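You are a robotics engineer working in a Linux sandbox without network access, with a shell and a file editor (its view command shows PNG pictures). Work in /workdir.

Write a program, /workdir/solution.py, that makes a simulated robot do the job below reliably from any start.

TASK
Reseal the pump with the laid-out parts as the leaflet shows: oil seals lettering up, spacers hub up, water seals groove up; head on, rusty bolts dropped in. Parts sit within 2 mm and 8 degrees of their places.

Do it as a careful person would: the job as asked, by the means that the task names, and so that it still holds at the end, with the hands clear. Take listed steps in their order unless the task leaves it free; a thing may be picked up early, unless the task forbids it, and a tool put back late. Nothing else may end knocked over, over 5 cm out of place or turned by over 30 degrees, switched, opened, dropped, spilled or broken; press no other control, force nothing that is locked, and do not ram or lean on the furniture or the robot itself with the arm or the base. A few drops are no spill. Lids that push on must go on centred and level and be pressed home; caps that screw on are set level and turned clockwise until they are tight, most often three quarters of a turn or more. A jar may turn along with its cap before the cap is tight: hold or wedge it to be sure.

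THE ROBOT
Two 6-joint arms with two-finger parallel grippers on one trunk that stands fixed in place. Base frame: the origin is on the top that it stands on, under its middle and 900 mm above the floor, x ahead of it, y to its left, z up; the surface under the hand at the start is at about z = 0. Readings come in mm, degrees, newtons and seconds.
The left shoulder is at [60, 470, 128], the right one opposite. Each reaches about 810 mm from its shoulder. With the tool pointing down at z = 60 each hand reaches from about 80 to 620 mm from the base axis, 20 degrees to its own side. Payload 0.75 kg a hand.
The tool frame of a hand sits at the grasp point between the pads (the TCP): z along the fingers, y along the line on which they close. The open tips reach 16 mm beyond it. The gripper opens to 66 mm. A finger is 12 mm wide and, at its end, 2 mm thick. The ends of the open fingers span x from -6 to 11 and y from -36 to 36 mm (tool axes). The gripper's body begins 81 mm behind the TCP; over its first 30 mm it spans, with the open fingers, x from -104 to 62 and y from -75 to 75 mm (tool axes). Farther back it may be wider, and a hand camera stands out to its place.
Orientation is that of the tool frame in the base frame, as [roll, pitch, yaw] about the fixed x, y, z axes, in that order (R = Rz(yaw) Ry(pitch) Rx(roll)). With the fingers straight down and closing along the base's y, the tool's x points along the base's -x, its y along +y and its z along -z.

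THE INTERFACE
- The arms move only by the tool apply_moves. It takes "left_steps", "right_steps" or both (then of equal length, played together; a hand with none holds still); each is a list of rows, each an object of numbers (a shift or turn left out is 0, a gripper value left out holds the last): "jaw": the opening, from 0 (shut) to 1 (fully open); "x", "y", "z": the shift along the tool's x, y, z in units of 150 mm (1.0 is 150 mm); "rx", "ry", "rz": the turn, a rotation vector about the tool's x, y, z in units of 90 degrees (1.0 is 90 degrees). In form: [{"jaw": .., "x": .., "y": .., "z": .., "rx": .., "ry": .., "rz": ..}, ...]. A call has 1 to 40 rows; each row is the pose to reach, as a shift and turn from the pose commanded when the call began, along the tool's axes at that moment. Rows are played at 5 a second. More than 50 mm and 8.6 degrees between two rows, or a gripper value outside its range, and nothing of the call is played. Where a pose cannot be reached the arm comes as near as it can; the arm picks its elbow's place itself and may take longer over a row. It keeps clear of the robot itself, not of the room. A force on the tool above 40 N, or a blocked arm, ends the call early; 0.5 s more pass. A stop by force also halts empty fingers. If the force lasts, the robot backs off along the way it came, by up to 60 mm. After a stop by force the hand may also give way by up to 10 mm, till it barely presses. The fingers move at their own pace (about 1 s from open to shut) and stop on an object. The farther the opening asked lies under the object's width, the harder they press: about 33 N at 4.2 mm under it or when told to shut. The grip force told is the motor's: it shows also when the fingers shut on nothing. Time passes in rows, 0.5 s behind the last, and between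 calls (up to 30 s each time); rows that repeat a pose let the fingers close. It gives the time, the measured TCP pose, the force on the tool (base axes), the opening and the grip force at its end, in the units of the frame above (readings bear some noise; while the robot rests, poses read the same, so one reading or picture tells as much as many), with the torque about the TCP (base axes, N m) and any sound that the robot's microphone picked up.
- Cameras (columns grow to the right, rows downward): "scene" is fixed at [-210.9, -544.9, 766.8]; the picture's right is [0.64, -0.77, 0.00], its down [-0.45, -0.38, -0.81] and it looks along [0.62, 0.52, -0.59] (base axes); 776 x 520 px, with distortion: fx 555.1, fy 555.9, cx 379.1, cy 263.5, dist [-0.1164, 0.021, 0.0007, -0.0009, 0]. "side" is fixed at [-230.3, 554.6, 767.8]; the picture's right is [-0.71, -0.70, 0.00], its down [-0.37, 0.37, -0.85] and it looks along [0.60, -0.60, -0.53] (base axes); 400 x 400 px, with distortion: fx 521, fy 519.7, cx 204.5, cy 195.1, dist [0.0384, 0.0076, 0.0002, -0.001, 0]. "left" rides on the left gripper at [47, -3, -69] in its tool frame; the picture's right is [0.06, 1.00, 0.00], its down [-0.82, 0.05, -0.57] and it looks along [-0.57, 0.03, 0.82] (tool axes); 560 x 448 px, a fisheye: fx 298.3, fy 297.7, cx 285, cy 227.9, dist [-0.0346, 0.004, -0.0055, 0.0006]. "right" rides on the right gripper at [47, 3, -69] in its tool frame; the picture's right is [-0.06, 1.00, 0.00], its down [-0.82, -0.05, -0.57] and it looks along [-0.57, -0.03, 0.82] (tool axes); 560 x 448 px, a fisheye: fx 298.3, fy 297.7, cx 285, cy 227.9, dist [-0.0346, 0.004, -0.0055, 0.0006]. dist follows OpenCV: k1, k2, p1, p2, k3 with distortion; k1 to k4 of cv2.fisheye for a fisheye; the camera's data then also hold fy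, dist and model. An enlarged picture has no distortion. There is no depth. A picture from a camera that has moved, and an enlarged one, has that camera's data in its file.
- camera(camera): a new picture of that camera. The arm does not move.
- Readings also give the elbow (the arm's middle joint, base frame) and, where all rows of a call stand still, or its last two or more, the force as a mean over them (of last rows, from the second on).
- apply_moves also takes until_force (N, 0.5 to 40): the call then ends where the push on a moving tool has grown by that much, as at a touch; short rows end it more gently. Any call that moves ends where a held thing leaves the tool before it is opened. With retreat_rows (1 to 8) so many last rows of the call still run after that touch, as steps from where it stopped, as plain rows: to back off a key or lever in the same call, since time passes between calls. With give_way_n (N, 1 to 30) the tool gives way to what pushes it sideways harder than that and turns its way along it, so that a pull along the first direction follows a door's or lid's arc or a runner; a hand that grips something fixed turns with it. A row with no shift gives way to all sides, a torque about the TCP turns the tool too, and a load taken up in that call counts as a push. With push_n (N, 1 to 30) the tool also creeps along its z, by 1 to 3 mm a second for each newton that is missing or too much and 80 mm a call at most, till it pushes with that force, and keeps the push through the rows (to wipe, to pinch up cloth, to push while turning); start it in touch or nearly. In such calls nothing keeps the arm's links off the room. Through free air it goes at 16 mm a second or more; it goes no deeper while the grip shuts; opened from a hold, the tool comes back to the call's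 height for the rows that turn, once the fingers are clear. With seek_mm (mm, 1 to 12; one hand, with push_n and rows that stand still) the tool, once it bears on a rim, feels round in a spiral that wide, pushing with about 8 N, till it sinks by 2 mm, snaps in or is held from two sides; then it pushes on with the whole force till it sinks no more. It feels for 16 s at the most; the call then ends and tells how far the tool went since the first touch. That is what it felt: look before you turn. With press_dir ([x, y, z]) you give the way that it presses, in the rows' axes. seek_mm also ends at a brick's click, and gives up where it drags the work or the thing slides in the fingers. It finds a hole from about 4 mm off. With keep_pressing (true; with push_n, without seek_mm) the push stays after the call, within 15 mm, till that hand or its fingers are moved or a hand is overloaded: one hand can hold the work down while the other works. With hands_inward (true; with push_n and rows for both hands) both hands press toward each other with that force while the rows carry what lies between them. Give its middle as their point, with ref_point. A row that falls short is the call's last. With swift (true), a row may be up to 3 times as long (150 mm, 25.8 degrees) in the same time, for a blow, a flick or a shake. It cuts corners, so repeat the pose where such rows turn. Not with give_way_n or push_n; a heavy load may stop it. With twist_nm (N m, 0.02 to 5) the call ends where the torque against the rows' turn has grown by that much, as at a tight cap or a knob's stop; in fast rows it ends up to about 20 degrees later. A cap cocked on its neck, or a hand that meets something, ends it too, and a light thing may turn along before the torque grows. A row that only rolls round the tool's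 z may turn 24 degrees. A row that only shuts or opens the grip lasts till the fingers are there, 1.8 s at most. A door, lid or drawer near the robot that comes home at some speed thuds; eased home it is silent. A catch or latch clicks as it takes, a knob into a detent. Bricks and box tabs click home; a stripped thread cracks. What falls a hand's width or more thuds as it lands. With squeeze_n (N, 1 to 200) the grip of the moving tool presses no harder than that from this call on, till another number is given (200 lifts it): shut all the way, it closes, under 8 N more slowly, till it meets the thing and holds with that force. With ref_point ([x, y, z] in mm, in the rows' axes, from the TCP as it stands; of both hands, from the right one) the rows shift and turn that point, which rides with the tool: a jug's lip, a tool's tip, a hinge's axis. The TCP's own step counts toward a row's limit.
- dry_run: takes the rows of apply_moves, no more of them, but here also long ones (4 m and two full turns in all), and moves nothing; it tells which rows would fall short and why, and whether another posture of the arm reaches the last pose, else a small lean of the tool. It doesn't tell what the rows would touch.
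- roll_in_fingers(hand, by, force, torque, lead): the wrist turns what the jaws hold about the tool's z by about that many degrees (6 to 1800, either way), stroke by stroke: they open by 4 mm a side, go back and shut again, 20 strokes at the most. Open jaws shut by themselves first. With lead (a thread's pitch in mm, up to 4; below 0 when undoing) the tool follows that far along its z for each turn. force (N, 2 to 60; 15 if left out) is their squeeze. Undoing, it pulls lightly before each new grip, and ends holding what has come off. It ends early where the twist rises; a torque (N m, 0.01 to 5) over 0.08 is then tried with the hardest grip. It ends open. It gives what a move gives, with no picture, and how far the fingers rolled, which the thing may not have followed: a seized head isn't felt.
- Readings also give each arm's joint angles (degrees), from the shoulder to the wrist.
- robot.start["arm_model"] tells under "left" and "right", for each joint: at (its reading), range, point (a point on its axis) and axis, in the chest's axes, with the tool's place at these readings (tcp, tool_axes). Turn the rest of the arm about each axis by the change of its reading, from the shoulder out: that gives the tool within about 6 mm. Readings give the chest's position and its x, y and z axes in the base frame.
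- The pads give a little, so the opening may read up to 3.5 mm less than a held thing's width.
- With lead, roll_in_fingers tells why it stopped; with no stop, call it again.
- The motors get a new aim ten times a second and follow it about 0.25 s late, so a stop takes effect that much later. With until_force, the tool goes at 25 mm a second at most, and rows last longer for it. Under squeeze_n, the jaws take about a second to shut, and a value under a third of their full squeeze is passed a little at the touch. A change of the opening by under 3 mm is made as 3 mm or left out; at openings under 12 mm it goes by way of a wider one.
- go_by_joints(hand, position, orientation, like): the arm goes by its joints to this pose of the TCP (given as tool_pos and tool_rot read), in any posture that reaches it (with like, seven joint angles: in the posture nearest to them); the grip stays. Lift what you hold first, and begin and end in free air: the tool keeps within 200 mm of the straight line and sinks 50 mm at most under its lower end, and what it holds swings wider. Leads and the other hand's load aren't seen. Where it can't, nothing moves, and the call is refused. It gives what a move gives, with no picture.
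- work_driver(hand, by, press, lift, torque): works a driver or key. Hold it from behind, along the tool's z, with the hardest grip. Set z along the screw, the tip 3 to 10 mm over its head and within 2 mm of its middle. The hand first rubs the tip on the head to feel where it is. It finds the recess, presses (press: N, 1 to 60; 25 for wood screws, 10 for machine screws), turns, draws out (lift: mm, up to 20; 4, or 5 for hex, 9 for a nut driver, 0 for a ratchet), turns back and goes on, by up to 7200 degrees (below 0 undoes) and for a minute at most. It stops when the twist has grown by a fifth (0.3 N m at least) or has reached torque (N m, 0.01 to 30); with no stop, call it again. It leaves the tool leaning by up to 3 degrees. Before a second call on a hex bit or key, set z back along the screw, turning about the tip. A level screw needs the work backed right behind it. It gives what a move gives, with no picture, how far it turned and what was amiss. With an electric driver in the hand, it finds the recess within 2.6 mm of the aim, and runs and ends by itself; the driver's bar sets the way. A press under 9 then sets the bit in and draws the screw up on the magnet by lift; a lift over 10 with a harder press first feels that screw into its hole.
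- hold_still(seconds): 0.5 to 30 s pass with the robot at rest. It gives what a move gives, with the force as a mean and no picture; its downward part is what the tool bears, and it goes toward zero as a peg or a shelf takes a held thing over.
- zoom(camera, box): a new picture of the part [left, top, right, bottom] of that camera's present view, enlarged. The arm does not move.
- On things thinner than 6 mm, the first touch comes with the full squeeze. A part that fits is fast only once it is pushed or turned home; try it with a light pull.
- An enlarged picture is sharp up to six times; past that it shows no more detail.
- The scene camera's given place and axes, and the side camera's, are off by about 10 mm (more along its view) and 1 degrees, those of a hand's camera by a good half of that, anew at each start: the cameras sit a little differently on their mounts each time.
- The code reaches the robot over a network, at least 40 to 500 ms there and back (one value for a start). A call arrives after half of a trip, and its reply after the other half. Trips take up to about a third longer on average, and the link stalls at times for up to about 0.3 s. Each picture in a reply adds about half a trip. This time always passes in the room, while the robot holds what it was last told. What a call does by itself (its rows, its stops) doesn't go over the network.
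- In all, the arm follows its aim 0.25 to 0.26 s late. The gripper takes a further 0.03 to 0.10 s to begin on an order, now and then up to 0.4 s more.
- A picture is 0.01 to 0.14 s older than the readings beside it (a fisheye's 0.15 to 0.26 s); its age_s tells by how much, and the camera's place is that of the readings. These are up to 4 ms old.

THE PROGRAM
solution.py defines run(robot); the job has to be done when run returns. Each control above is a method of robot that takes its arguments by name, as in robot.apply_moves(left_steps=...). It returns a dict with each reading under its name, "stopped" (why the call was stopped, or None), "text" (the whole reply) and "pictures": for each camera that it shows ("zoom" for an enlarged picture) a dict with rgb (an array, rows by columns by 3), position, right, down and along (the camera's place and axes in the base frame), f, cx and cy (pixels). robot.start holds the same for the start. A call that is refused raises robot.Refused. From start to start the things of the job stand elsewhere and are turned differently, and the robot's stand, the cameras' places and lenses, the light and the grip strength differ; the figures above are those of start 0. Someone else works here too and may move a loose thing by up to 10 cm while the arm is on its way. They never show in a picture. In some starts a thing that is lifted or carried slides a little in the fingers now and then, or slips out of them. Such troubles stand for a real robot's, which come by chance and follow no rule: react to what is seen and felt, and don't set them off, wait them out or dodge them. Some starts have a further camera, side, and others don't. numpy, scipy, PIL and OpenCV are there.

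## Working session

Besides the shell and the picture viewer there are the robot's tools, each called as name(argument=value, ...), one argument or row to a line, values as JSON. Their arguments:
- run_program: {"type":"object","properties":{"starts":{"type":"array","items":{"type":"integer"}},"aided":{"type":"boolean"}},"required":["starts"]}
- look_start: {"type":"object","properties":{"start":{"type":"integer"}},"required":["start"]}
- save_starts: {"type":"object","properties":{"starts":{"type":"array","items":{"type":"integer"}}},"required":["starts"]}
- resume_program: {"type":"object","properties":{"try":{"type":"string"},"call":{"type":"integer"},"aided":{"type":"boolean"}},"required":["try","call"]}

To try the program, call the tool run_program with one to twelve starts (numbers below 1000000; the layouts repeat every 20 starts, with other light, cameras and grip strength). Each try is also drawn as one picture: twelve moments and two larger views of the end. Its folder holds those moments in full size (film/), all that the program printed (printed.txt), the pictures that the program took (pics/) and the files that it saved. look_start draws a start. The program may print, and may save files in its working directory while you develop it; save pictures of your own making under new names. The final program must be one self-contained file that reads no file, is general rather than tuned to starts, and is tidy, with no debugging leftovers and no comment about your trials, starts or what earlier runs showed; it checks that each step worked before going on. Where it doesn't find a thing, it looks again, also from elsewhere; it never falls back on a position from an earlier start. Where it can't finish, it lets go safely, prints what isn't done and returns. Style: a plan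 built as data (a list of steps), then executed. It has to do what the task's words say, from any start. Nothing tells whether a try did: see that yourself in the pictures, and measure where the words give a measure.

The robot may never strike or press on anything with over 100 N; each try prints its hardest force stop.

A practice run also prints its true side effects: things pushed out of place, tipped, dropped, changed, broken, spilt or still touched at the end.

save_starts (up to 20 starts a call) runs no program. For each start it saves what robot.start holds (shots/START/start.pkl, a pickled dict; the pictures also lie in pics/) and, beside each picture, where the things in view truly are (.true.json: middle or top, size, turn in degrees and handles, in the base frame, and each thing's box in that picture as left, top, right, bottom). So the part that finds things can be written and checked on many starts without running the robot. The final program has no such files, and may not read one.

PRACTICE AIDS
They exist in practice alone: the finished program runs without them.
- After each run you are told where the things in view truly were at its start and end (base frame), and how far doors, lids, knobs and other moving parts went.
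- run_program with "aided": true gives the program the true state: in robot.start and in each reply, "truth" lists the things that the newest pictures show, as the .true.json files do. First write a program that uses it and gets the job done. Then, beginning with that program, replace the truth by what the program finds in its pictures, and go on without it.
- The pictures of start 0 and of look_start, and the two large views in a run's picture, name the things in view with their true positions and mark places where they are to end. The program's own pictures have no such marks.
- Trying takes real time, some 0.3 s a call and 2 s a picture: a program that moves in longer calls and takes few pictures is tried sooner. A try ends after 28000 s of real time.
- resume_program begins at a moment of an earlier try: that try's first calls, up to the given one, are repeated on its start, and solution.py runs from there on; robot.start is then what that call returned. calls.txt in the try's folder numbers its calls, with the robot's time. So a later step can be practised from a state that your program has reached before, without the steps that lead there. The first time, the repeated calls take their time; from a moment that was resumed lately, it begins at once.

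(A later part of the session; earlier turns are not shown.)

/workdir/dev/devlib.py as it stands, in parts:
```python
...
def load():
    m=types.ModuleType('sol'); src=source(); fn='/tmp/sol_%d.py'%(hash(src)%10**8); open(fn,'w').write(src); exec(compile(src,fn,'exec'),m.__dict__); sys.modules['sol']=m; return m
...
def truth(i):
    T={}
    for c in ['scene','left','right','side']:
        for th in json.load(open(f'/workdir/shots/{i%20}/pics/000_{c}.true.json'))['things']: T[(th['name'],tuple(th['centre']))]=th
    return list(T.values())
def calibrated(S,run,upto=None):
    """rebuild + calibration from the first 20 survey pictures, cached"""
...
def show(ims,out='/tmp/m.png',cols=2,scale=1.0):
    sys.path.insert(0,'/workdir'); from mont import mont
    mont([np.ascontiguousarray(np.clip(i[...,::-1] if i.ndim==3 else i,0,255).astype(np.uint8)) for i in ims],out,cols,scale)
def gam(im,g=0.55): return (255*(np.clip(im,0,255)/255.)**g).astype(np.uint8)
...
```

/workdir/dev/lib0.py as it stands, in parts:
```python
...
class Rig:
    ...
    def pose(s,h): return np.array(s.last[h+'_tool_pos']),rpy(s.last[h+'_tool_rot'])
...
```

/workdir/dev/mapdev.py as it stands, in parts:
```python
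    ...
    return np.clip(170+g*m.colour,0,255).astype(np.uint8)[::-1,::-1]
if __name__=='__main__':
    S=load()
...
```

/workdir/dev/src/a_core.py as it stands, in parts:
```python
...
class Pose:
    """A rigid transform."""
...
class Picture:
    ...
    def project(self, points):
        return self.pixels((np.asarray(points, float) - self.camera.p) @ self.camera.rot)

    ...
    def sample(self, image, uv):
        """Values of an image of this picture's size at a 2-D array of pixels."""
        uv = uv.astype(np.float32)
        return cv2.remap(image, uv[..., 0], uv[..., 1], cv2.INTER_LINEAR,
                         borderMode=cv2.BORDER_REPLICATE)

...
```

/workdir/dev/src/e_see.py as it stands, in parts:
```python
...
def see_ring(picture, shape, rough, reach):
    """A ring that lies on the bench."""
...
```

run_program(
  starts=[11,12,13,15,16,17,18,19],
)

```text
start 11: the program ran to its end; ended at 203 s after 85 calls; force stops 0; side effects: none; picture: runs/021_start11/film.png
truly, at the start (base frame, mm): oil seal middle [288.0, 89.0, 2.0], turned 20.0 degrees; oil seal middle [453.0, -220.0, 2.0], turned -148.0 degrees; oil seal middle [354.0, -275.0, 2.0], turned 6.0 degrees; clean brass spacer middle [468.0, 77.0, 4.0], turned -144.0 degrees; clean brass spacer middle [447.0, 23.0, 4.0], turned -171.0 degrees; scuffed brass spacer middle [431.0, -26.0, 4.0], turned -87.0 degrees; water seal middle [351.0, -25.0, 4.0], turned -98.0 degrees; water seal middle [304.0, -181.0, 3.0], turned -134.0 degrees; water seal middle [382.0, 74.0, 3.0], turned 27.0 degrees; brass pump head middle [562.0, 4.0, 24.0], turned 79.0 degrees; rusty bolt middle [472.0, -80.0, 4.0], turned 7.0 degrees; rusty bolt middle [370.0, 24.0, 4.0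], turned 4.0 degrees; rusty bolt middle [284.0, 28.0, 4.0], turned 178.0 degrees; rusty bolt middle [220.0, 23.0, 4.0], turned -69.0 degrees; rusty bolt middle [225.0, -73.0, 4.0], turned -82.0 degrees; middle pump plunger middle [390.0, 210.0, 91.0], slid to 3.5 (shut -4.0, open 4.0)
truly, at the end (base frame, mm): oil seal middle [288.0, 89.0, 2.0], turned 20.0 degrees; oil seal middle [453.0, -220.0, 2.0], turned -148.0 degrees; oil seal middle [354.0, -275.0, 2.0], turned 6.0 degrees; clean brass spacer middle [468.0, 77.0, 4.0], turned -144.0 degrees; clean brass spacer middle [447.0, 23.0, 4.0], turned -171.0 degrees; scuffed brass spacer middle [431.0, -26.0, 4.0], turned -87.0 degrees; water seal middle [351.0, -25.0, 4.0], turned -98.0 degrees; water seal middle [304.0, -181.0, 3.0], turned -134.0 degrees; water seal middle [382.0, 74.0, 3.0], turned 27.0 degrees; brass pump head middle [562.0, 4.0, 24.0], turned 79.0 degrees; rusty bolt middle [472.0, -80.0, 4.0], turned 7.0 degrees; rusty bolt middle [370.0, 24.0, 4.0], turned 4.0 degrees; rusty bolt middle [284.0, 28.0, 4.0], turned 178.0 degrees; rusty bolt middle [220.0, 23.0, 4.0], turned -69.0 degrees; rusty bolt middle [225.0, -73.0, 4.0], turned -82.0 degrees; hex key middle [280.0, 85.0, 3.0], turned -10.0 degrees
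truly, parts that move: middle pump plunger slides from -4 (shut) to 4 (open) mm: 3.5 at the start, 3.5 to 3.5 on the way, 3.5 at the end; torn carton flap turns from 0 (shut) to 120 (open) degrees: -0 at the start, -0 to -0 on the way, -0 at the end; pump hand wheel turns from 0 (shut) to 360 (open) degrees: 0 at the start, 0 to 0 on the way, 0 at the end; left pump plunger slides from -4 (shut) to 4 (open) mm: -0 at the start, -0 to -0 on the way, -0 at the end; right pump plunger slides from -4 (shut) to 4 (open) mm: -3.5 at the start, -3.5 to -3.5 on the way, -3.5 at the end

start 12: the program crashed; ended at 130 s after 48 calls; force stops 0; side effects: none; picture: runs/021_start12/film.png
truly, at the start (base frame, mm): oil seal middle [346.0, -165.0, 2.0], turned 93.0 degrees; oil seal middle [265.0, -184.0, 2.0], turned 132.0 degrees; oil seal middle [429.0, 63.0, 2.0], turned -132.0 degrees; clean brass spacer middle [481.0, -129.0, 4.0], turned -175.0 degrees; clean brass spacer middle [397.0, 175.0, 4.0], turned 135.0 degrees; scuffed brass spacer middle [304.0, -112.0, 4.0], turned 102.0 degrees; water seal middle [271.0, 85.0, 3.0], turned -84.0 degrees; water seal middle [278.0, 189.0, 3.0], turned -153.0 degrees; water seal middle [221.0, -11.0, 3.0], turned 85.0 degrees; brass pump head middle [518.0, 149.0, 24.0], turned 105.0 degrees; rusty bolt middle [478.0, 23.0, 4.0], turned -4.0 degrees; rusty bolt middle [354.0, 130.0, 4.0], turned -1.0 degrees; rusty bolt middle [299.0, 123.0, 4.0], turned -179.0 degrees; rusty bolt middle [219.0, 116.0, 4.0], turned -68.0 degrees; rusty bolt middle [215.0, 57.0, 4.0], turned -68.0 degrees; right pump plunger middle [390.0, 280.0, 84.0], slid to -3.5 (shut -4.0, open 4.0)
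truly, at the end (base frame, mm): oil seal middle [346.0, -165.0, 2.0], turned 93.0 degrees; oil seal middle [265.0, -184.0, 2.0], turned 132.0 degrees; oil seal middle [429.0, 63.0, 2.0], turned -132.0 degrees; clean brass spacer middle [481.0, -129.0, 4.0], turned -175.0 degrees; clean brass spacer middle [397.0, 175.0, 4.0], turned 135.0 degrees; scuffed brass spacer middle [304.0, -112.0, 4.0], turned 102.0 degrees; water seal middle [271.0, 85.0, 3.0], turned -84.0 degrees; water seal middle [278.0, 189.0, 3.0], turned -153.0 degrees; water seal middle [221.0, -11.0, 3.0], turned 85.0 degrees; brass pump head middle [518.0, 149.0, 24.0], turned 105.0 degrees; rusty bolt middle [478.0, 23.0, 4.0], turned -4.0 degrees; rusty bolt middle [354.0, 130.0, 4.0], turned -1.0 degrees; rusty bolt middle [299.0, 123.0, 4.0], turned -179.0 degrees; rusty bolt middle [219.0, 116.0, 4.0], turned -68.0 degrees; rusty bolt middle [215.0, 57.0, 4.0], turned -68.0 degrees; middle pump plunger middle [390.0, 310.0, 91.0], slid to 3.5 (shut -4.0, open 4.0)
truly, parts that move: right pump plunger slides from -4 (shut) to 4 (open) mm: -3.5 at the start, -3.5 to -3.5 on the way, -3.5 at the end; left pump plunger slides from -4 (shut) to 4 (open) mm: -0 at the start, -0 to -0 on the way, -0 at the end; torn carton flap turns from 0 (shut) to 120 (open) degrees: -0 at the start, -0 to -0 on the way, -0 at the end; middle pump plunger slides from -4 (shut) to 4 (open) mm: 3.5 at the start, 3.5 to 3.5 on the way, 3.5 at the end
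Traceback (most recent call last):
  File "solution.py", line 6, in run
    try: w.take_stock()
         ~~~~~~~~~~~~^^
  File "/tmp/sol_19654394.py", line 1351, in take_stock
    self.measure_pump()
    ~~~~~~~~~~~~~~~~~^^
  File "/tmp/sol_19654394.py", line 1370, in measure_pump
    raise Failed("the pump's holes and plungers were not made out")
sol.Failed: the pump's holes and plungers were not made out

start 13: the program ran to its end; ended at 212 s after 83 calls; force stops 0; side effects: none; picture: runs/021_start13/film.png
truly, at the start (base frame, mm): oil seal middle [567.0, -71.0, 2.0], turned -6.0 degrees; oil seal middle [394.0, 20.0, 2.0], turned -160.0 degrees; oil seal middle [339.0, -121.0, 2.0], turned -172.0 degrees; clean brass spacer middle [270.0, 4.0, 6.0], turned -46.0 degrees; clean brass spacer middle [293.0, -144.0, 4.0], turned 55.0 degrees; scuffed brass spacer middle [441.0, 106.0, 4.0], turned -130.0 degrees; water seal middle [378.0, -243.0, 3.0], turned -102.0 degrees; water seal middle [229.0, -156.0, 3.0], turned 122.0 degrees; water seal middle [379.0, 123.0, 3.0], turned 109.0 degrees; brass pump head middle [554.0, 87.0, 24.0], turned 64.0 degrees; rusty bolt middle [458.0, 34.0, 4.0], turned -26.0 degrees; rusty bolt middle [361.0, 59.0, 4.0], turned -1.0 degrees; rusty bolt middle [302.0, 54.0, 4.0], turned 175.0 degrees; rusty bolt middle [231.0, 69.0, 4.0], turned -98.0 degrees; rusty bolt middle [218.0, 8.0, 4.0], turned -104.0 degrees; right pump plunger middle [390.0, 230.0, 84.0], slid to -3.5 (shut -4.0, open 4.0)
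truly, at the end (base frame, mm): oil seal middle [567.0, -71.0, 2.0], turned -6.0 degrees; oil seal middle [394.0, 20.0, 2.0], turned -160.0 degrees; oil seal middle [339.0, -121.0, 2.0], turned -172.0 degrees; clean brass spacer middle [270.0, 4.0, 6.0], turned -46.0 degrees; clean brass spacer middle [293.0, -144.0, 4.0], turned 55.0 degrees; scuffed brass spacer middle [441.0, 106.0, 4.0], turned -130.0 degrees; water seal middle [378.0, -243.0, 3.0], turned -102.0 degrees; water seal middle [229.0, -156.0, 3.0], turned 122.0 degrees; water seal middle [379.0, 123.0, 3.0], turned 109.0 degrees; brass pump head middle [554.0, 87.0, 24.0], turned 64.0 degrees; rusty bolt middle [458.0, 34.0, 4.0], turned -26.0 degrees; rusty bolt middle [361.0, 59.0, 4.0], turned -1.0 degrees; rusty bolt middle [302.0, 54.0, 4.0], turned 175.0 degrees; rusty bolt middle [231.0, 69.0, 4.0], turned -98.0 degrees; rusty bolt middle [218.0, 8.0, 4.0], turned -104.0 degrees; hex key middle [280.0, 135.0, 3.0], turned -10.0 degrees
truly, parts that move: right pump plunger slides from -4 (shut) to 4 (open) mm: -3.5 at the start, -3.5 to -3.5 on the way, -3.5 at the end; left pump plunger slides from -4 (shut) to 4 (open) mm: -0 at the start, -0 to -0 on the way, -0 at the end; torn carton flap turns from 0 (shut) to 120 (open) degrees: -0 at the start, -0 to -0 on the way, -0 at the end; middle pump plunger slides from -4 (shut) to 4 (open) mm: 3.5 at the start, 3.5 to 3.5 on the way, 3.5 at the end

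start 15: the program ran to its end; ended at 214 s after 83 calls; force stops 0; side effects: none; picture: runs/021_start15/film.png
truly, at the start (base frame, mm): oil seal middle [223.0, -113.0, 2.0], turned -62.0 degrees; oil seal middle [395.0, 8.0, 2.0], turned -83.0 degrees; oil seal middle [523.0, -62.0, 2.0], turned 7.0 degrees; clean brass spacer middle [288.0, -80.0, 6.0], turned -49.0 degrees; clean brass spacer middle [245.0, -161.0, 4.0], turned 160.0 degrees; scuffed brass spacer middle [388.0, 69.0, 4.0], turned -89.0 degrees; water seal middle [347.0, -79.0, 4.0], turned 169.0 degrees; water seal middle [539.0, 78.0, 3.0], turned 138.0 degrees; water seal middle [479.0, 94.0, 3.0], turned 81.0 degrees; brass pump head middle [534.0, 11.0, 24.0], turned -4.0 degrees; rusty bolt middle [396.0, -32.0, 4.0], turned 5.0 degrees; rusty bolt middle [310.0, 20.0, 4.0], turned -3.0 degrees; rusty bolt middle [276.0, -22.0, 4.0], turned -178.0 degrees; rusty bolt middle [260.0, 22.0, 4.0], turned -87.0 degrees; rusty bolt middle [212.0, 4.0, 4.0], turned -97.0 degrees; right pump plunger middle [390.0, 180.0, 84.0], slid to -3.5 (shut -4.0, open 4.0)
truly, at the end (base frame, mm): oil seal middle [223.0, -113.0, 2.0], turned -62.0 degrees; oil seal middle [395.0, 8.0, 2.0], turned -83.0 degrees; oil seal middle [523.0, -62.0, 2.0], turned 7.0 degrees; clean brass spacer middle [288.0, -80.0, 6.0], turned -49.0 degrees; clean brass spacer middle [245.0, -161.0, 4.0], turned 160.0 degrees; scuffed brass spacer middle [388.0, 69.0, 4.0], turned -89.0 degrees; water seal middle [347.0, -79.0, 4.0], turned 169.0 degrees; water seal middle [539.0, 78.0, 3.0], turned 138.0 degrees; water seal middle [479.0, 94.0, 3.0], turned 81.0 degrees; brass pump head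 middle [534.0, 11.0, 24.0], turned -4.0 degrees; rusty bolt middle [396.0, -32.0, 4.0], turned 5.0 degrees; rusty bolt middle [310.0, 20.0, 4.0], turned -3.0 degrees; rusty bolt middle [276.0, -22.0, 4.0], turned -178.0 degrees; rusty bolt middle [260.0, 22.0, 4.0], turned -87.0 degrees; rusty bolt middle [212.0, 4.0, 4.0], turned -97.0 degrees; hex key middle [280.0, 85.0, 3.0], turned -10.0 degrees
truly, parts that move: right pump plunger slides from -4 (shut) to 4 (open) mm: -3.5 at the start, -3.5 to -3.5 on the way, -3.5 at the end; pump hand wheel turns from 0 (shut) to 360 (open) degrees: 0 at the start, 0 to 0 on the way, 0 at the end; torn carton flap turns from 0 (shut) to 120 (open) degrees: -0 at the start, -0 to -0 on the way, -0 at the end; left pump plunger slides from -4 (shut) to 4 (open) mm: -0 at the start, -0 to -0 on the way, -0 at the end; middle pump plunger slides from -4 (shut) to 4 (open) mm: 3.5 at the start, 3.5 to 3.5 on the way, 3.5 at the end

start 16: the program ran to its end; ended at 189 s after 80 calls; force stops 0; side effects: none; picture: runs/021_start16/film.png
truly, at the start (base frame, mm): oil seal middle [437.0, -51.0, 2.0], turned -37.0 degrees; oil seal middle [513.0, 76.0, 2.0], turned -78.0 degrees; oil seal middle [217.0, -161.0, 2.0], turned -88.0 degrees; clean brass spacer middle [424.0, 70.0, 4.0], turned 20.0 degrees; clean brass spacer middle [342.0, -73.0, 6.0], turned 33.0 degrees; scuffed brass spacer middle [333.0, -248.0, 4.0], turned -93.0 degrees; water seal middle [474.0, 89.0, 3.0], turned -177.0 degrees; water seal middle [268.0, -159.0, 3.0], turned -65.0 degrees; water seal middle [369.0, 80.0, 3.0], turned -98.0 degrees; brass pump head middle [567.0, -40.0, 24.0], turned 170.0 degrees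; rusty bolt middle [435.0, -15.0, 4.0], turned 1.0 degrees; rusty bolt middle [368.0, 11.0, 4.0], turned 4.0 degrees; rusty bolt middle [305.0, 19.0, 4.0], turned -178.0 degrees; rusty bolt middle [240.0, 20.0, 4.0], turned -75.0 degrees; rusty bolt middle [221.0, -52.0, 4.0], turned -94.0 degrees; middle pump plunger middle [390.0, 210.0, 91.0], slid to 3.5 (shut -4.0, open 4.0)
truly, at the end (base frame, mm): oil seal middle [437.0, -51.0, 2.0], turned -37.0 degrees; oil seal middle [513.0, 76.0, 2.0], turned -78.0 degrees; oil seal middle [217.0, -161.0, 2.0], turned -88.0 degrees; clean brass spacer middle [424.0, 70.0, 4.0], turned 20.0 degrees; clean brass spacer middle [342.0, -73.0, 6.0], turned 33.0 degrees; scuffed brass spacer middle [333.0, -248.0, 4.0], turned -93.0 degrees; water seal middle [474.0, 89.0, 3.0], turned -177.0 degrees; water seal middle [268.0, -159.0, 3.0], turned -65.0 degrees; water seal middle [369.0, 80.0, 3.0], turned -98.0 degrees; brass pump head middle [567.0, -40.0, 24.0], turned 170.0 degrees; rusty bolt middle [435.0, -15.0, 4.0], turned 1.0 degrees; rusty bolt middle [368.0, 11.0, 4.0], turned 4.0 degrees; rusty bolt middle [305.0, 19.0, 4.0], turned -178.0 degrees; rusty bolt middle [240.0, 20.0, 4.0], turned -75.0 degrees; rusty bolt middle [221.0, -52.0, 4.0], turned -94.0 degrees; hex key middle [280.0, 85.0, 3.0], turned -10.0 degrees
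truly, parts that move: middle pump plunger slides from -4 (shut) to 4 (open) mm: 3.5 at the start, 3.5 to 3.5 on the way, 3.5 at the end; torn carton flap turns from 0 (shut) to 120 (open) degrees: -0 at the start, -0 to -0 on the way, -0 at the end; left pump plunger slides from -4 (shut) to 4 (open) mm: -0 at the start, -0 to -0 on the way, -0 at the end; right pump plunger slides from -4 (shut) to 4 (open) mm: -3.5 at the start, -3.5 to -3.5 on the way, -3.5 at the end

start 17: the program ran to its end; ended at 181 s after 82 calls; force stops 0; side effects: none; picture: runs/021_start17/film.png
truly, at the start (base frame, mm): oil seal middle [301.0, -231.0, 2.0], turned 148.0 degrees; oil seal middle [387.0, -24.0, 2.0], turned 88.0 degrees; oil seal middle [274.0, 46.0, 2.0], turned 36.0 degrees; clean brass spacer middle [211.0, -69.0, 4.0], turned 137.0 degrees; clean brass spacer middle [343.0, 125.0, 4.0], turned 59.0 degrees; scuffed brass spacer middle [400.0, 106.0, 4.0], turned 43.0 degrees; water seal middle [253.0, 141.0, 3.0], turned 6.0 degrees; water seal middle [476.0, -164.0, 3.0], turned 79.0 degrees; water seal middle [418.0, 42.0, 3.0], turned -161.0 degrees; brass pump head middle [564.0, 78.0, 24.0], turned 115.0 degrees; rusty bolt middle [467.0, 31.0, 4.0], turned -23.0 degrees; rusty bolt middle [348.0, 63.0, 4.0], turned 4.0 degrees; rusty bolt middle [283.0, 83.0, 4.0], turned 172.0 degrees; rusty bolt middle [225.0, 68.0, 4.0], turned -102.0 degrees; rusty bolt middle [229.0, 10.0, 4.0], turned -80.0 degrees; right pump plunger middle [390.0, 230.0, 84.0], slid to -3.5 (shut -4.0, open 4.0)
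truly, at the end (base frame, mm): oil seal middle [301.0, -231.0, 2.0], turned 148.0 degrees; oil seal middle [387.0, -24.0, 2.0], turned 88.0 degrees; oil seal middle [274.0, 46.0, 2.0], turned 36.0 degrees; clean brass spacer middle [211.0, -69.0, 4.0], turned 137.0 degrees; clean brass spacer middle [343.0, 125.0, 4.0], turned 59.0 degrees; scuffed brass spacer middle [400.0, 106.0, 4.0], turned 43.0 degrees; water seal middle [253.0, 141.0, 3.0], turned 6.0 degrees; water seal middle [476.0, -164.0, 3.0], turned 79.0 degrees; water seal middle [418.0, 42.0, 3.0], turned -161.0 degrees; brass pump head middle [564.0, 78.0, 24.0], turned 115.0 degrees; rusty bolt middle [467.0, 31.0, 4.0], turned -23.0 degrees; rusty bolt middle [348.0, 63.0, 4.0], turned 4.0 degrees; rusty bolt middle [283.0, 83.0, 4.0], turned 172.0 degrees; rusty bolt middle [225.0, 68.0, 4.0], turned -102.0 degrees; rusty bolt middle [229.0, 10.0, 4.0], turned -80.0 degrees; hex key middle [280.0, 135.0, 3.0], turned -10.0 degrees
truly, parts that move: right pump plunger slides from -4 (shut) to 4 (open) mm: -3.5 at the start, -3.5 to -3.5 on the way, -3.5 at the end; left pump plunger slides from -4 (shut) to 4 (open) mm: -0 at the start, -0 to -0 on the way, -0 at the end; torn carton flap turns from 0 (shut) to 120 (open) degrees: -0 at the start, -0 to -0 on the way, -0 at the end; middle pump plunger slides from -4 (shut) to 4 (open) mm: 3.5 at the start, 3.5 to 3.5 on the way, 3.5 at the end

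start 18: the program ran to its end; ended at 184 s after 82 calls; force stops 0; side effects: none; picture: runs/021_start18/film.png
truly, at the start (base frame, mm): oil seal middle [218.0, -76.0, 2.0], turned -92.0 degrees; oil seal middle [457.0, 3.0, 3.0], turned 43.0 degrees; oil seal middle [442.0, -188.0, 2.0], turned -38.0 degrees; clean brass spacer middle [373.0, -234.0, 4.0], turned -27.0 degrees; clean brass spacer middle [297.0, -120.0, 4.0], turned 35.0 degrees; scuffed brass spacer middle [345.0, 116.0, 4.0], turned 7.0 degrees; water seal middle [441.0, 143.0, 3.0], turned 172.0 degrees; water seal middle [284.0, 14.0, 3.0], turned 81.0 degrees; water seal middle [557.0, 0.0, 3.0], turned -168.0 degrees; brass pump head middle [569.0, 146.0, 24.0], turned -1.0 degrees; rusty bolt middle [422.0, 66.0, 4.0], turned -7.0 degrees; rusty bolt middle [347.0, 70.0, 4.0], turned -23.0 degrees; rusty bolt middle [289.0, 63.0, 4.0], turned 165.0 degrees; rusty bolt middle [210.0, 62.0, 4.0], turned -89.0 degrees; rusty bolt middle [216.0, 6.0, 4.0], turned -71.0 degrees; right pump plunger middle [390.0, 230.0, 84.0], slid to -3.5 (shut -4.0, open 4.0)
truly, at the end (base frame, mm): oil seal middle [218.0, -76.0, 2.0], turned -92.0 degrees; oil seal middle [457.0, 3.0, 3.0], turned 43.0 degrees; oil seal middle [442.0, -188.0, 2.0], turned -38.0 degrees; clean brass spacer middle [373.0, -234.0, 4.0], turned -27.0 degrees; clean brass spacer middle [297.0, -120.0, 4.0], turned 35.0 degrees; scuffed brass spacer middle [345.0, 116.0, 4.0], turned 7.0 degrees; water seal middle [441.0, 143.0, 3.0], turned 172.0 degrees; water seal middle [284.0, 14.0, 3.0], turned 81.0 degrees; water seal middle [557.0, 0.0, 3.0], turned -168.0 degrees; brass pump head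 middle [569.0, 146.0, 24.0], turned -1.0 degrees; rusty bolt middle [422.0, 66.0, 4.0], turned -7.0 degrees; rusty bolt middle [347.0, 70.0, 4.0], turned -23.0 degrees; rusty bolt middle [289.0, 63.0, 4.0], turned 165.0 degrees; rusty bolt middle [210.0, 62.0, 4.0], turned -89.0 degrees; rusty bolt middle [216.0, 6.0, 4.0], turned -71.0 degrees; large o-ring middle [277.0, -13.0, 2.0], turned -70.0 degrees
truly, parts that move: right pump plunger slides from -4 (shut) to 4 (open) mm: -3.5 at the start, -3.5 to -3.5 on the way, -3.5 at the end; left pump plunger slides from -4 (shut) to 4 (open) mm: -0 at the start, -0 to -0 on the way, -0 at the end; torn carton flap turns from 0 (shut) to 120 (open) degrees: -0 at the start, -0 to -0 on the way, -0 at the end; middle pump plunger slides from -4 (shut) to 4 (open) mm: 3.5 at the start, 3.5 to 3.5 on the way, 3.5 at the end

start 19: the program ran to its end; ended at 190 s after 82 calls; force stops 0; side effects: none; picture: runs/021_start19/film.png
truly, at the start (base frame, mm): oil seal middle [206.0, -165.0, 2.0], turned -19.0 degrees; oil seal middle [364.0, 57.0, 2.0], turned -58.0 degrees; oil seal middle [503.0, -239.0, 2.0], turned 170.0 degrees; clean brass spacer middle [479.0, 15.0, 4.0], turned -180.0 degrees; clean brass spacer middle [266.0, -52.0, 6.0], turned 171.0 degrees; scuffed brass spacer middle [431.0, 71.0, 4.0], turned 18.0 degrees; water seal middle [298.0, 87.0, 3.0], turned -27.0 degrees; water seal middle [318.0, -221.0, 3.0], turned 72.0 degrees; water seal middle [305.0, -172.0, 3.0], turned -17.0 degrees; brass pump head middle [554.0, 92.0, 24.0], turned -4.0 degrees; rusty bolt middle [418.0, -9.0, 4.0], turned 13.0 degrees; rusty bolt middle [315.0, 25.0, 4.0], turned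 8.0 degrees; rusty bolt middle [274.0, -10.0, 4.0], turned 168.0 degrees; rusty bolt middle [221.0, 16.0, 4.0], turned -91.0 degrees; rusty bolt middle [222.0, -86.0, 4.0], turned -75.0 degrees; middle pump plunger middle [390.0, 210.0, 91.0], slid to 3.5 (shut -4.0, open 4.0)
truly, at the end (base frame, mm): oil seal middle [206.0, -165.0, 2.0], turned -19.0 degrees; oil seal middle [364.0, 57.0, 2.0], turned -58.0 degrees; oil seal middle [503.0, -239.0, 2.0], turned 170.0 degrees; clean brass spacer middle [479.0, 15.0, 4.0], turned -180.0 degrees; clean brass spacer middle [266.0, -52.0, 6.0], turned 171.0 degrees; scuffed brass spacer middle [431.0, 71.0, 4.0], turned 18.0 degrees; water seal middle [298.0, 87.0, 3.0], turned -27.0 degrees; water seal middle [318.0, -221.0, 3.0], turned 72.0 degrees; water seal middle [305.0, -172.0, 3.0], turned -17.0 degrees; brass pump head middle [554.0, 92.0, 24.0], turned -4.0 degrees; rusty bolt middle [418.0, -9.0, 4.0], turned 13.0 degrees; rusty bolt middle [315.0, 25.0, 4.0], turned 8.0 degrees; rusty bolt middle [274.0, -10.0, 4.0], turned 168.0 degrees; rusty bolt middle [221.0, 16.0, 4.0], turned -91.0 degrees; rusty bolt middle [222.0, -86.0, 4.0], turned -75.0 degrees; large o-ring middle [277.0, -63.0, 2.0], turned -70.0 degrees
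truly, parts that move: middle pump plunger slides from -4 (shut) to 4 (open) mm: 3.5 at the start, 3.5 to 3.5 on the way, 3.5 at the end; pump hand wheel turns from 0 (shut) to 360 (open) degrees: 0 at the start, 0 to 0 on the way, 0 at the end; torn carton flap turns from 0 (shut) to 120 (open) degrees: -0 at the start, -0 to -0 on the way, -0 at the end; right pump plunger slides from -4 (shut) to 4 (open) mm: -3.5 at the start, -3.5 to -3.5 on the way, -3.5 at the end; left pump plunger slides from -4 (shut) to 4 (open) mm: -0 at the start, -0 to -0 on the way, -0 at the end
```

```bash
cd /workdir && for s in 11 12 13 15 16 17 18 19; do echo == $s; cat runs/021_start$s/out.txt; done
```

```text
== 11
[48] pump [389.59 211.57  85.55] 0.06 0.90 [1.00 0.85 1.00 0.57 1.00 0.92]
[50] inspect oil seal [287.  92.   0.] [288.5   91.63   0.81] 0.05 1.00 [1.00 1.00 0.00 0.00]
[52] inspect spacer [468.  80.   0.] [468.54  78.97   2.7 ] 0.33 0.89 [0.96 0.87 0.88 0.00]
[54] inspect water seal [383.  78.   0.] [383.02  76.56   1.83] 0.05 0.94 [0.82 1.00 0.00 0.98]
[56] inspect spacer [448.  26.   0.] [446.79  24.86   0.68] 0.57 0.78 [0.85 0.57 0.81 0.00]
[58] inspect water seal [351. -22.   0.] [351.18 -22.27   2.96] 0.10 0.84 [0.69 0.54 0.00 1.00]
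[60] inspect spacer [432. -23.   0.] [430.97 -23.5    1.23] 1.02 0.85 [0.88 0.79 0.86 0.00]
[63] inspect oil seal [335. -79.   0.] [336.07 -78.29  -0.82] 14.95 0.61 [0.72 0.47 0.00 0.00]
[65] inspect oil seal [321. -80.   0.] [319.96 -78.87   4.51] 0.32 0.73 [0.62 0.86 0.00 0.00]
[67] inspect water seal [ 304. -179.    0.] [ 304.6  -177.97    0.96] 0.13 0.94 [0.75 0.96 0.00 1.00]
[69] inspect oil seal [ 453. -217.    0.] [ 453.01 -217.3     0.63] 0.04 1.00 [1.00 1.00 0.00 0.00]
[71] inspect oil seal [ 354. -273.    0.] [ 354.81 -272.4    -0.44] 0.05 1.00 [1.00 1.00 0.00 0.00]
[74] head [562.5   6.5   0. ] [569.04   3.94  -0.17] 168.47 0.80 [0.60 1.00 0.00 0.00 0.00 0.84 0.76] 0.00
[77] bolt [487.88 -76.23   4.99] [490.5  -72.82   5.39] 6.71 0.77 [0.75 0.76 0.92]
[79] bolt [385.88  28.77   4.99] [387.19  28.81   6.36] 4.17 0.89 [1.00 0.82 0.64]
[81] bolt [223.23 -52.12   4.99] [226.9  -86.92   5.36] -81.56 0.75 [0.96 0.73 0.00]
[83] bolt [214.75  41.15   4.99] [224.7   10.31   5.28] -69.84 0.68 [0.67 0.67 0.75]
[85] bolt [300.98  31.     4.99] [264.92  31.52   6.13] 177.62 0.77 [0.79 0.74 0.75]
== 12
[48] pump [389.05 304.22  78.21] 2.42 0.33 [0.69 0.33 0.18 0.21 0.29 0.31]
== 13
[48] pump [394.2  258.15  81.79] -0.02 0.80 [0.90 0.69 0.94 0.40 0.91 0.85]
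[50] inspect water seal [382. 120.   0.] [382.2  120.55  -2.32] 0.33 0.96 [0.89 0.96 0.00 0.98]
[52] inspect spacer [442. 103.   0.] [443.9  103.27  -1.64] 0.69 0.77 [0.71 0.90 0.75 0.00]
[54] inspect oil seal [396.  17.   0.] [395.58  16.97  -1.74] 0.08 0.98 [0.97 1.00 0.00 0.00]
[56] inspect spacer [272.   1.   0.] [272.16   1.25   0.44] 6.43 0.83 [0.72 0.92 0.84 0.00]
[58] inspect oil seal [335. -34.   0.] [335.66 -34.44   2.55] 0.06 0.58 [0.72 0.27 0.00 0.00]
[62] inspect oil seal [566. -73.   0.] [568.63 -73.42  -1.64] 0.71 0.93 [0.88 0.99 0.00 0.00]
[64] inspect oil seal [ 341. -122.    0.] [ 340.6  -122.97    0.43] 0.11 0.77 [0.70 0.86 0.00 0.00]
[66] inspect spacer [ 296. -145.    0.] [ 295.72 -145.5    -1.48] 0.38 0.77 [0.77 0.79 0.77 0.00]
[68] inspect water seal [ 231. -158.    0.] [ 231.   -157.2    -1.67] 0.16 0.94 [0.88 1.00 0.00 0.95]
[70] inspect water seal [ 380. -245.    0.] [ 380.61 -244.87   -2.27] 0.32 0.94 [0.79 1.00 0.00 0.98]
[73] head [554.5  84.5   0. ] [554.71  85.85  -0.27] 154.09 0.82 [1.00 0.62 0.00 0.00 0.00 0.76 0.87] 0.00
[75] bolt [378.98  56.     4.99] [380.1   56.71   4.12] -1.03 0.82 [0.81 0.79 0.92]
[77] bolt [289.12  52.77   4.99] [287.49  54.45   4.11] 174.77 0.78 [0.79 0.75 0.83]
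[79] bolt [443.3   40.49   4.99] [473.5   25.15   6.36] -26.22 0.82 [0.79 0.85 0.83]
[81] bolt [224.53  21.61   4.99] [216.42 -10.4    5.09] -104.35 0.60 [0.48 0.71 0.82]
[83] bolt [236.77  84.88   4.99] [230.86  50.54   4.94] -98.29 0.63 [0.53 0.65 0.92]
== 15
[48] pump [389.42 209.26  84.33] -0.07 0.87 [1.00 0.79 1.00 0.76 0.94 0.83]
[50] inspect water seal [478.  93.   0.] [478.96  93.43   0.74] 0.03 0.93 [0.85 0.92 0.00 0.96]
[53] inspect water seal [539.  78.   0.] [538.29  78.52   1.05] 0.04 0.94 [0.77 1.00 0.00 1.00]
[55] inspect spacer [388.  69.   0.] [387.8   69.24   0.43] 0.33 0.85 [0.96 0.90 0.81 0.00]
[57] inspect oil seal [394.   8.   0.] [394.63   8.28  -0.05] 0.04 0.96 [1.00 0.90 0.00 0.00]
[60] inspect oil seal [522. -62.   0.] [522.19 -62.47   0.59] 0.04 0.98 [1.00 0.95 0.00 0.00]
[62] inspect water seal [347. -79.   0.] [346.62 -78.44   2.27] 9.35 0.91 [0.90 0.60 0.00 0.99]
[64] inspect spacer [287. -80.   0.] [287.48 -79.04   3.23] 7.45 0.86 [0.95 0.82 0.84 0.00]
[66] inspect oil seal [326. -85.   0.] [325.36 -85.24   3.39] 5.51 0.59 [0.48 0.76 0.00 0.00]
[68] inspect oil seal [ 222. -112.    0.] [ 222.16 -112.17    0.48] 0.08 1.00 [1.00 1.00 0.00 0.00]
[70] inspect spacer [ 244. -160.    0.] [ 243.89 -159.76    1.28] 0.85 0.82 [0.96 0.81 0.79 0.00]
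[73] head [534.5  10.5   0. ] [535.88   6.95   0.45] 86.54 0.75 [1.00 0.46 0.00 0.00 0.00 0.60 0.89] 0.00
[75] bolt [409.88 -30.23   4.99] [411.81 -30.93   5.87] 4.77 0.78 [0.88 0.77 0.42]
[77] bolt [324.98  20.     4.99] [326.63  18.25   5.05] -2.66 0.82 [0.85 0.78 0.83]
[79] bolt [294.98 -21.     4.99] [258.7  -22.5    5.41] -177.97 0.74 [0.60 0.84 1.00]
[81] bolt [213.77  22.88   4.99] [209.57 -13.4    5.57] -97.21 0.81 [0.75 0.87 0.91]
[83] bolt [260.    37.98   4.99] [260.84   4.54   5.74] -87.81 0.74 [0.67 0.78 0.92]
== 16
[48] pump [385.75 214.46  82.33] 0.81 0.94 [1.00 1.00 1.00 0.55 1.00 1.00]
[50] inspect water seal [470.  94.   0.] [470.8   94.02  -1.3 ] 0.32 0.97 [0.87 1.00 0.00 0.99]
[52] inspect water seal [365.  84.   0.] [365.88  83.92  -0.63] 0.17 0.95 [0.79 1.00 0.00 1.00]
[54] inspect oil seal [509.  81.   0.] [509.85  81.48  -1.12] 0.17 0.95 [1.00 0.89 0.00 0.00]
[56] inspect spacer [420.  73.   0.] [421.43  73.57  -0.37] 0.22 0.83 [0.92 0.89 0.80 0.00]
[59] inspect oil seal [435. -47.   0.] [434.83 -47.35  -0.98] 0.08 1.00 [1.00 1.00 0.00 0.00]
[61] inspect spacer [340. -71.   0.] [340.18 -70.21   0.85] 6.49 0.83 [0.86 0.81 0.83 0.00]
[63] inspect water seal [ 268. -157.    0.] [ 267.74 -157.32   -0.76] 0.19 0.94 [0.83 1.00 0.00 0.96]
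[65] inspect oil seal [ 219. -160.    0.] [ 216.95 -160.43   -0.91] 0.12 0.98 [1.00 0.96 0.00 0.00]
[67] inspect spacer [ 335. -245.    0.] [ 334.46 -245.51    0.2 ] 0.27 0.84 [0.88 0.93 0.81 0.00]
[70] head [564.5 -33.5   0. ] [566.11 -32.33   0.38] -99.57 0.92 [0.00 0.00 1.00 1.00 1.00 0.80 0.97] 24.00
[72] bolt [447.98 -10.     4.99] [449.56  -9.72   5.67] 1.93 0.93 [1.00 0.81 1.00]
[74] bolt [379.88  15.77   4.99] [382.25  15.15   5.3 ] 4.66 0.92 [1.00 0.81 0.92]
[76] bolt [320.98  21.     4.99] [285.82  20.01   5.76] -176.45 0.71 [0.52 0.86 1.00]
[78] bolt [220.   -31.02   4.99] [218.47 -67.63   6.01] -93.59 0.70 [0.67 0.72 0.75]
[80] bolt [231.75  39.15   4.99] [241.79   4.55   6.02] -74.53 0.77 [0.75 0.76 0.91]
== 17
[48] pump [389.57 261.26  81.74] 0.02 0.95 [1.00 0.94 1.00 0.81 1.00 0.95]
[50] inspect water seal [252. 142.   0.] [252.02 142.37  -0.59] 0.17 0.98 [0.92 1.00 0.00 1.00]
[52] inspect spacer [342. 124.   0.] [342.32 126.11  -0.32] 0.82 0.90 [0.92 0.93 0.89 0.00]
[54] inspect spacer [399. 105.   0.] [399.63 106.73  -0.64] 0.56 0.92 [0.85 0.98 0.92 0.00]
[56] inspect oil seal [273.  48.   0.] [273.36  47.18   0.03] 4.20 0.90 [1.00 0.77 0.00 0.00]
[58] inspect water seal [417.  43.   0.] [416.38  43.42  -0.65] 0.04 0.87 [0.58 0.92 0.00 1.00]
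[60] inspect oil seal [385. -23.   0.] [385.24 -23.06  -0.71] 0.06 0.94 [1.00 0.86 0.00 0.00]
[62] inspect oil seal [333. -30.   0.] [333.71 -30.22   4.45] 4.24 0.71 [0.81 0.44 0.00 0.00]
[64] inspect spacer [210. -67.   0.] [209.63 -67.97   1.13] 0.59 0.86 [0.94 0.73 0.87 0.00]
[67] inspect water seal [ 474. -162.    0.] [ 474.9  -161.88   -0.49] 0.26 0.96 [0.83 1.00 0.00 1.00]
[69] inspect oil seal [ 299. -229.    0.] [ 299.74 -228.63   -1.16] 0.17 1.00 [1.00 1.00 0.00 0.00]
[72] head [560.5  78.5   0. ] [558.62  78.02   0.21] -155.18 0.80 [1.00 0.57 0.00 0.00 0.00 0.67 0.90] 0.00
[74] bolt [448.49  39.91   4.99] [480.67  25.76   5.17] -22.35 0.91 [0.96 0.83 0.92]
[76] bolt [361.98  64.     4.99] [363.12  65.88   5.58] 3.12 0.80 [0.75 0.82 0.92]
[78] bolt [267.12  85.77   4.99] [265.03  86.97   5.09] 171.54 0.86 [0.90 0.76 1.00]
[80] bolt [225.47  27.61   4.99] [232.05  -4.94   5.2 ] -79.03 0.82 [0.88 0.79 0.67]
[82] bolt [228.53  86.61   4.99] [221.38  52.9    5.12] -101.96 0.86 [0.98 0.78 0.64]
== 18
[48] pump [384.41 262.97  85.15] 0.30 0.91 [1.00 0.98 1.00 0.49 1.00 0.93]
[50] inspect water seal [437. 147.   0.] [436.2  147.32   2.42] 0.05 0.94 [0.74 1.00 0.00 1.00]
[52] inspect spacer [340. 119.   0.] [340.98 119.06   2.18] 0.15 0.86 [0.93 0.85 0.84 0.00]
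[54] inspect water seal [280.  17.   0.] [281.49  16.91   1.02] 0.04 0.95 [0.78 1.00 0.00 1.00]
[56] inspect oil seal [454.   7.   0.] [451.52   6.93  -0.68] 9.15 0.60 [0.41 0.86 0.00 0.00]
[58] inspect water seal [555.   3.   0.] [554.19   4.75   2.72] 0.77 0.98 [0.93 0.95 0.00 1.00]
[60] inspect oil seal [427.  -5.   0.] [426.92  -4.11   4.83] 2.87 0.81 [0.81 0.00 0.00 0.00]
[62] inspect oil seal [214. -73.   0.] [214.17 -72.81  -0.28] 0.09 0.98 [1.00 0.94 0.00 0.00]
[65] inspect spacer [ 294. -117.    0.] [ 295.04 -116.72    0.07] 0.35 0.75 [0.87 0.83 0.70 0.00]
[67] inspect oil seal [ 439. -185.    0.] [ 439.31 -184.21    1.8 ] 0.17 1.00 [1.00 1.00 0.00 0.00]
[69] inspect spacer [ 371. -231.    0.] [ 370.44 -230.75    2.4 ] 0.35 0.81 [0.85 0.77 0.81 0.00]
[72] head [566.5 150.5   0. ] [564.66 140.37  -0.33] 88.91 0.73 [0.60 0.54 0.00 0.00 0.00 0.75 0.86] 0.00
[74] bolt [400.12  71.77   4.99] [434.6   65.92   5.34] -6.68 0.78 [0.83 0.97 0.00]
[76] bolt [326.49  80.91   4.99] [359.04  64.79   5.71] -22.85 0.85 [0.96 0.77 0.63]
[78] bolt [269.85  71.25   4.99] [268.91  69.28   7.22] 165.78 0.62 [0.50 0.70 0.83]
[80] bolt [206.75  24.15   4.99] [217.91  -8.61   5.79] -70.48 0.74 [0.73 0.89 0.27]
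[82] bolt [206.    81.98   4.99] [207.21  47.46   6.51] -88.69 0.85 [0.92 0.73 0.92]
== 19
[48] pump [396.39 208.55  84.41] -0.14 0.89 [1.00 0.90 1.00 0.68 0.96 0.86]
[50] inspect water seal [304.  87.   0.] [304.82  86.04   0.74] 0.08 0.98 [0.93 1.00 0.00 0.99]
[52] inspect spacer [438.  69.   0.] [438.19  69.41   2.06] 0.12 0.79 [0.85 0.85 0.77 0.00]
[54] inspect oil seal [371.  55.   0.] [371.24  55.69   0.73] 0.11 1.00 [1.00 1.00 0.00 0.00]
[56] inspect spacer [485.  13.   0.] [484.13  13.34   1.54] 0.61 0.77 [0.77 0.58 0.82 0.00]
[58] inspect spacer [272. -53.   0.] [272.1  -52.58   2.6 ] 6.62 0.79 [0.65 0.88 0.81 0.00]
[61] inspect oil seal [340. -83.   0.] [340.26 -83.24   1.72] 5.61 0.57 [0.49 0.68 0.00 0.00]
[63] inspect oil seal [ 211. -165.    0.] [ 210.79 -165.43    0.17] 0.08 0.98 [1.00 0.96 0.00 0.00]
[65] inspect water seal [ 311. -174.    0.] [ 310.26 -172.56    1.02] 0.09 0.92 [0.80 0.96 0.00 0.96]
[67] inspect water seal [ 323. -222.    0.] [ 322.91 -221.51    0.9 ] 0.09 0.92 [0.72 1.00 0.00 0.97]
[69] inspect oil seal [ 509. -241.    0.] [ 507.6  -240.58    1.05] 0.17 0.98 [1.00 0.96 0.00 0.00]
[72] head [560.5  90.5   0. ] [558.6   84.05  -0.8 ] 85.17 0.75 [0.37 1.00 0.00 0.00 0.00 0.76 0.79] 0.00
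[74] bolt [439.61  -7.47   4.99] [440.    -7.37   7.14] 12.78 0.91 [1.00 0.75 1.00]
[76] bolt [335.88  25.77   4.99] [337.56  25.2    5.88] 7.98 0.93 [0.96 0.86 1.00]
[78] bolt [221.75 -68.85   4.99] [ 231.36 -103.62    6.33] -74.57 0.68 [0.50 0.88 0.83]
[80] bolt [265.39  -7.47   4.99] [263.41  -7.78   6.12] 168.24 0.66 [0.60 0.78 0.54]
[82] bolt [227.    33.98   4.99] [226.66  -2.29   5.97] -90.97 0.84 [0.94 0.86 0.33]
```

```bash
cd /workdir && cat dev/pics.py && python dev/pics.py 021_start12 46,48 2 1 && cp /tmp/m.png /tmp/m1.png && python dev/pics.py 021_start11 46,48,74,65 2 1; ls runs/021_start12 runs/021_start12/pics | head -60
```

```text
import sys; sys.path.insert(0,'/workdir/dev')
from devlib import *
import cv2
run=sys.argv[1]; L=readlog(run); sel=sys.argv[2] if len(sys.argv)>2 else '0-9999'
cols=int(sys.argv[3]) if len(sys.argv)>3 else 5; sc=float(sys.argv[4]) if len(sys.argv)>4 else 0.6
ns=[]
for s in sel.split(','):
    a=s.split('-'); ns+=range(int(a[0]),min(int(a[-1])+1,len(L)))
ims=[]
for n in ns:
    if L[n][2].get('pictures') and n:
        im=gam(list(dec(L[n][2])['pictures'].values())[0]['rgb']).copy()
        im=cv2.copyMakeBorder(im,0,max(0,560-im.shape[0]),0,max(0,560-im.shape[1]),0)[:560,:560].copy()
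        cv2.putText(im,str(n),(8,34),0,1.2,(0,80,255),3); ims.append(im)
show(ims,'/tmp/m.png',cols,sc)
runs/021_start12:
cal.pkl
calls.txt
film
film.png
log.pkl
out.txt
pics
printed.txt
solution.py

runs/021_start12/pics:
000_left.json
000_left.png
000_right.json
000_right.png
000_scene.json
000_scene.png
000_side.json
000_side.png
006_right.json
006_right.png
009_right.json
009_right.png
011_right.json
011_right.png
014_right.json
014_right.png
016_right.json
016_right.png
019_right.json
019_right.png
021_right.json
021_right.png
024_right.json
024_right.png
026_right.json
026_right.png
029_right.json
029_right.png
033_left.json
033_left.png
035_left.json
035_left.png
038_left.json
038_left.png
041_left.json
041_left.png
043_left.json
043_left.png
046_left.json
046_left.png
048_left.json
048_left.png
051_left.json
051_left.png
053_left.json
053_left.png
056_left.json
056_left.png
```

View /tmp/m1.png

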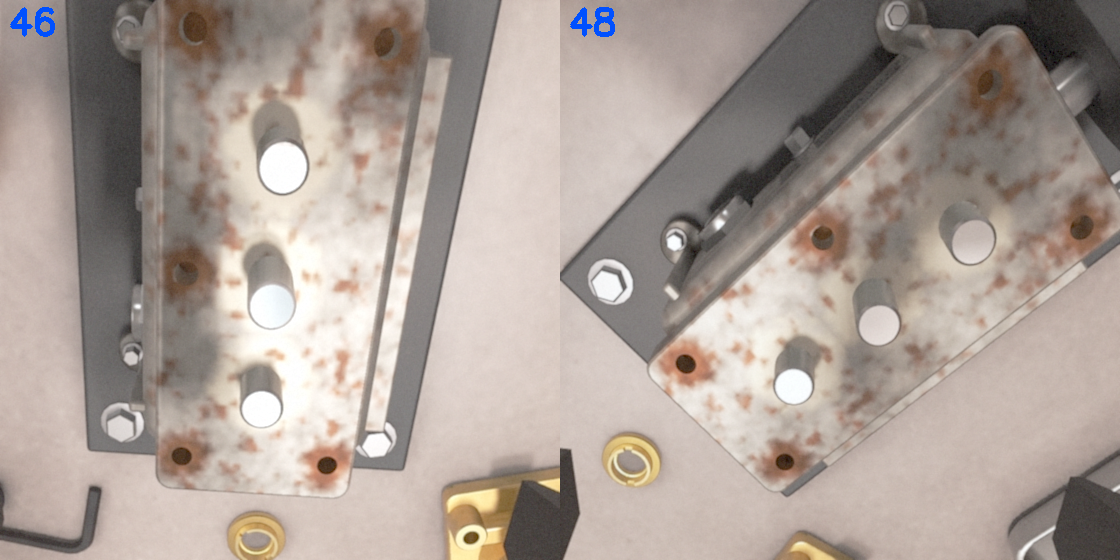

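View /tmp/m.png

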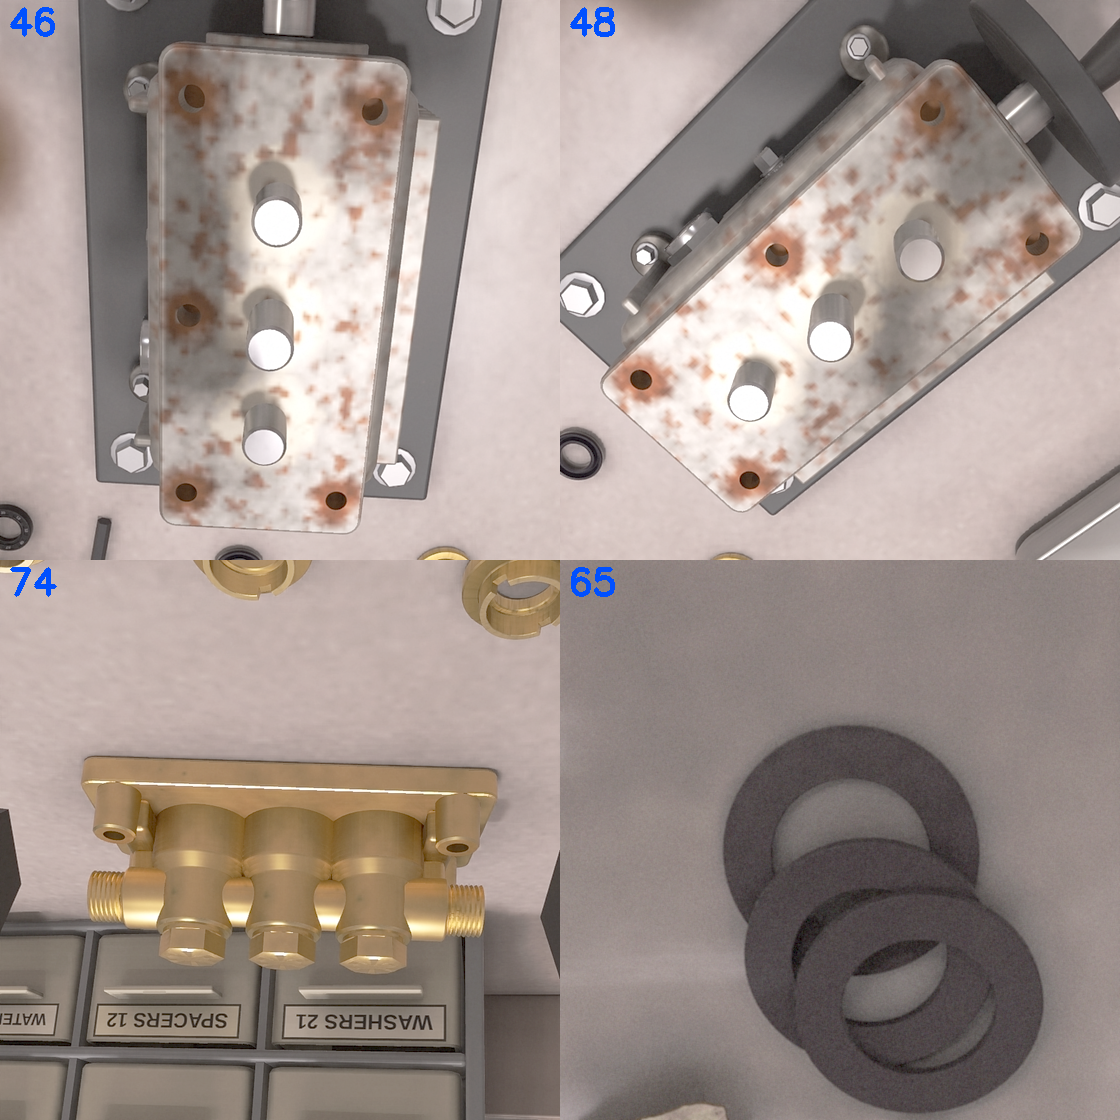

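```bash
cd /workdir && cat > dev/t_insp.py <<'E'
import sys; sys.path.insert(0,'/workdir/dev')
from devlib import *
import re, cv2
S=load()
rows=[]
for k in (11,13,15,16,17,18,19):
    run='021_start%d'%k; L,arms,P=calibrated(S,run); PP={p.n:p for p in P}
    T=truth(k)
    for line in open(f'/workdir/runs/{run}/out.txt'):
        m=re.match(r'\[(\d+)\] inspect ([a-z ]+) \[([^\]]*)\] \[([^\]]*)\]',line)
        if not m: continue
        n=int(m[1]); rough=np.array(m[3].split(),float); p=PP[n]
        t=min(T,key=lambda t:np.hypot(*(np.array(t['centre'][:2])-rough[:2]))); d=np.hypot(*(np.array(t['centre'][:2])-rough[:2]))
        rows.append((k,n,m[2],t['name'] if d<10 else 'none',rough,p))
def face(p,pose,z,R=14,N=200):
    x,y=np.mgrid[-R:R:N*1j,-R:R:N*1j]
    return p.sample(p.rgb,p.project(pose(np.dstack([x,y,np.full_like(x,z)]))))
if __name__=='__main__':
    A=[];B=[]
    for k,n,kind,name,rough,p in rows:
        if kind=='water seal': continue
        f=S.see_ring(p,kind,S.Pose(rough,np.eye(3)),6)
        im=gam(face(p,f.pose,4.5 if kind!='spacer' else 3,15),0.55 if kind!='spacer' else 0.8).copy(); cv2.putText(im,'%d %d %s'%(k,n,name[:7]),(2,14),0,0.5,(255,0,0),1)
        (B if kind=='spacer' else A).append(im)
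    show(A,'/tmp/m1.png',7,1); show(B,'/tmp/m.png',6,1.2)
E
python dev/t_insp.py
```

```text
(no output)
```

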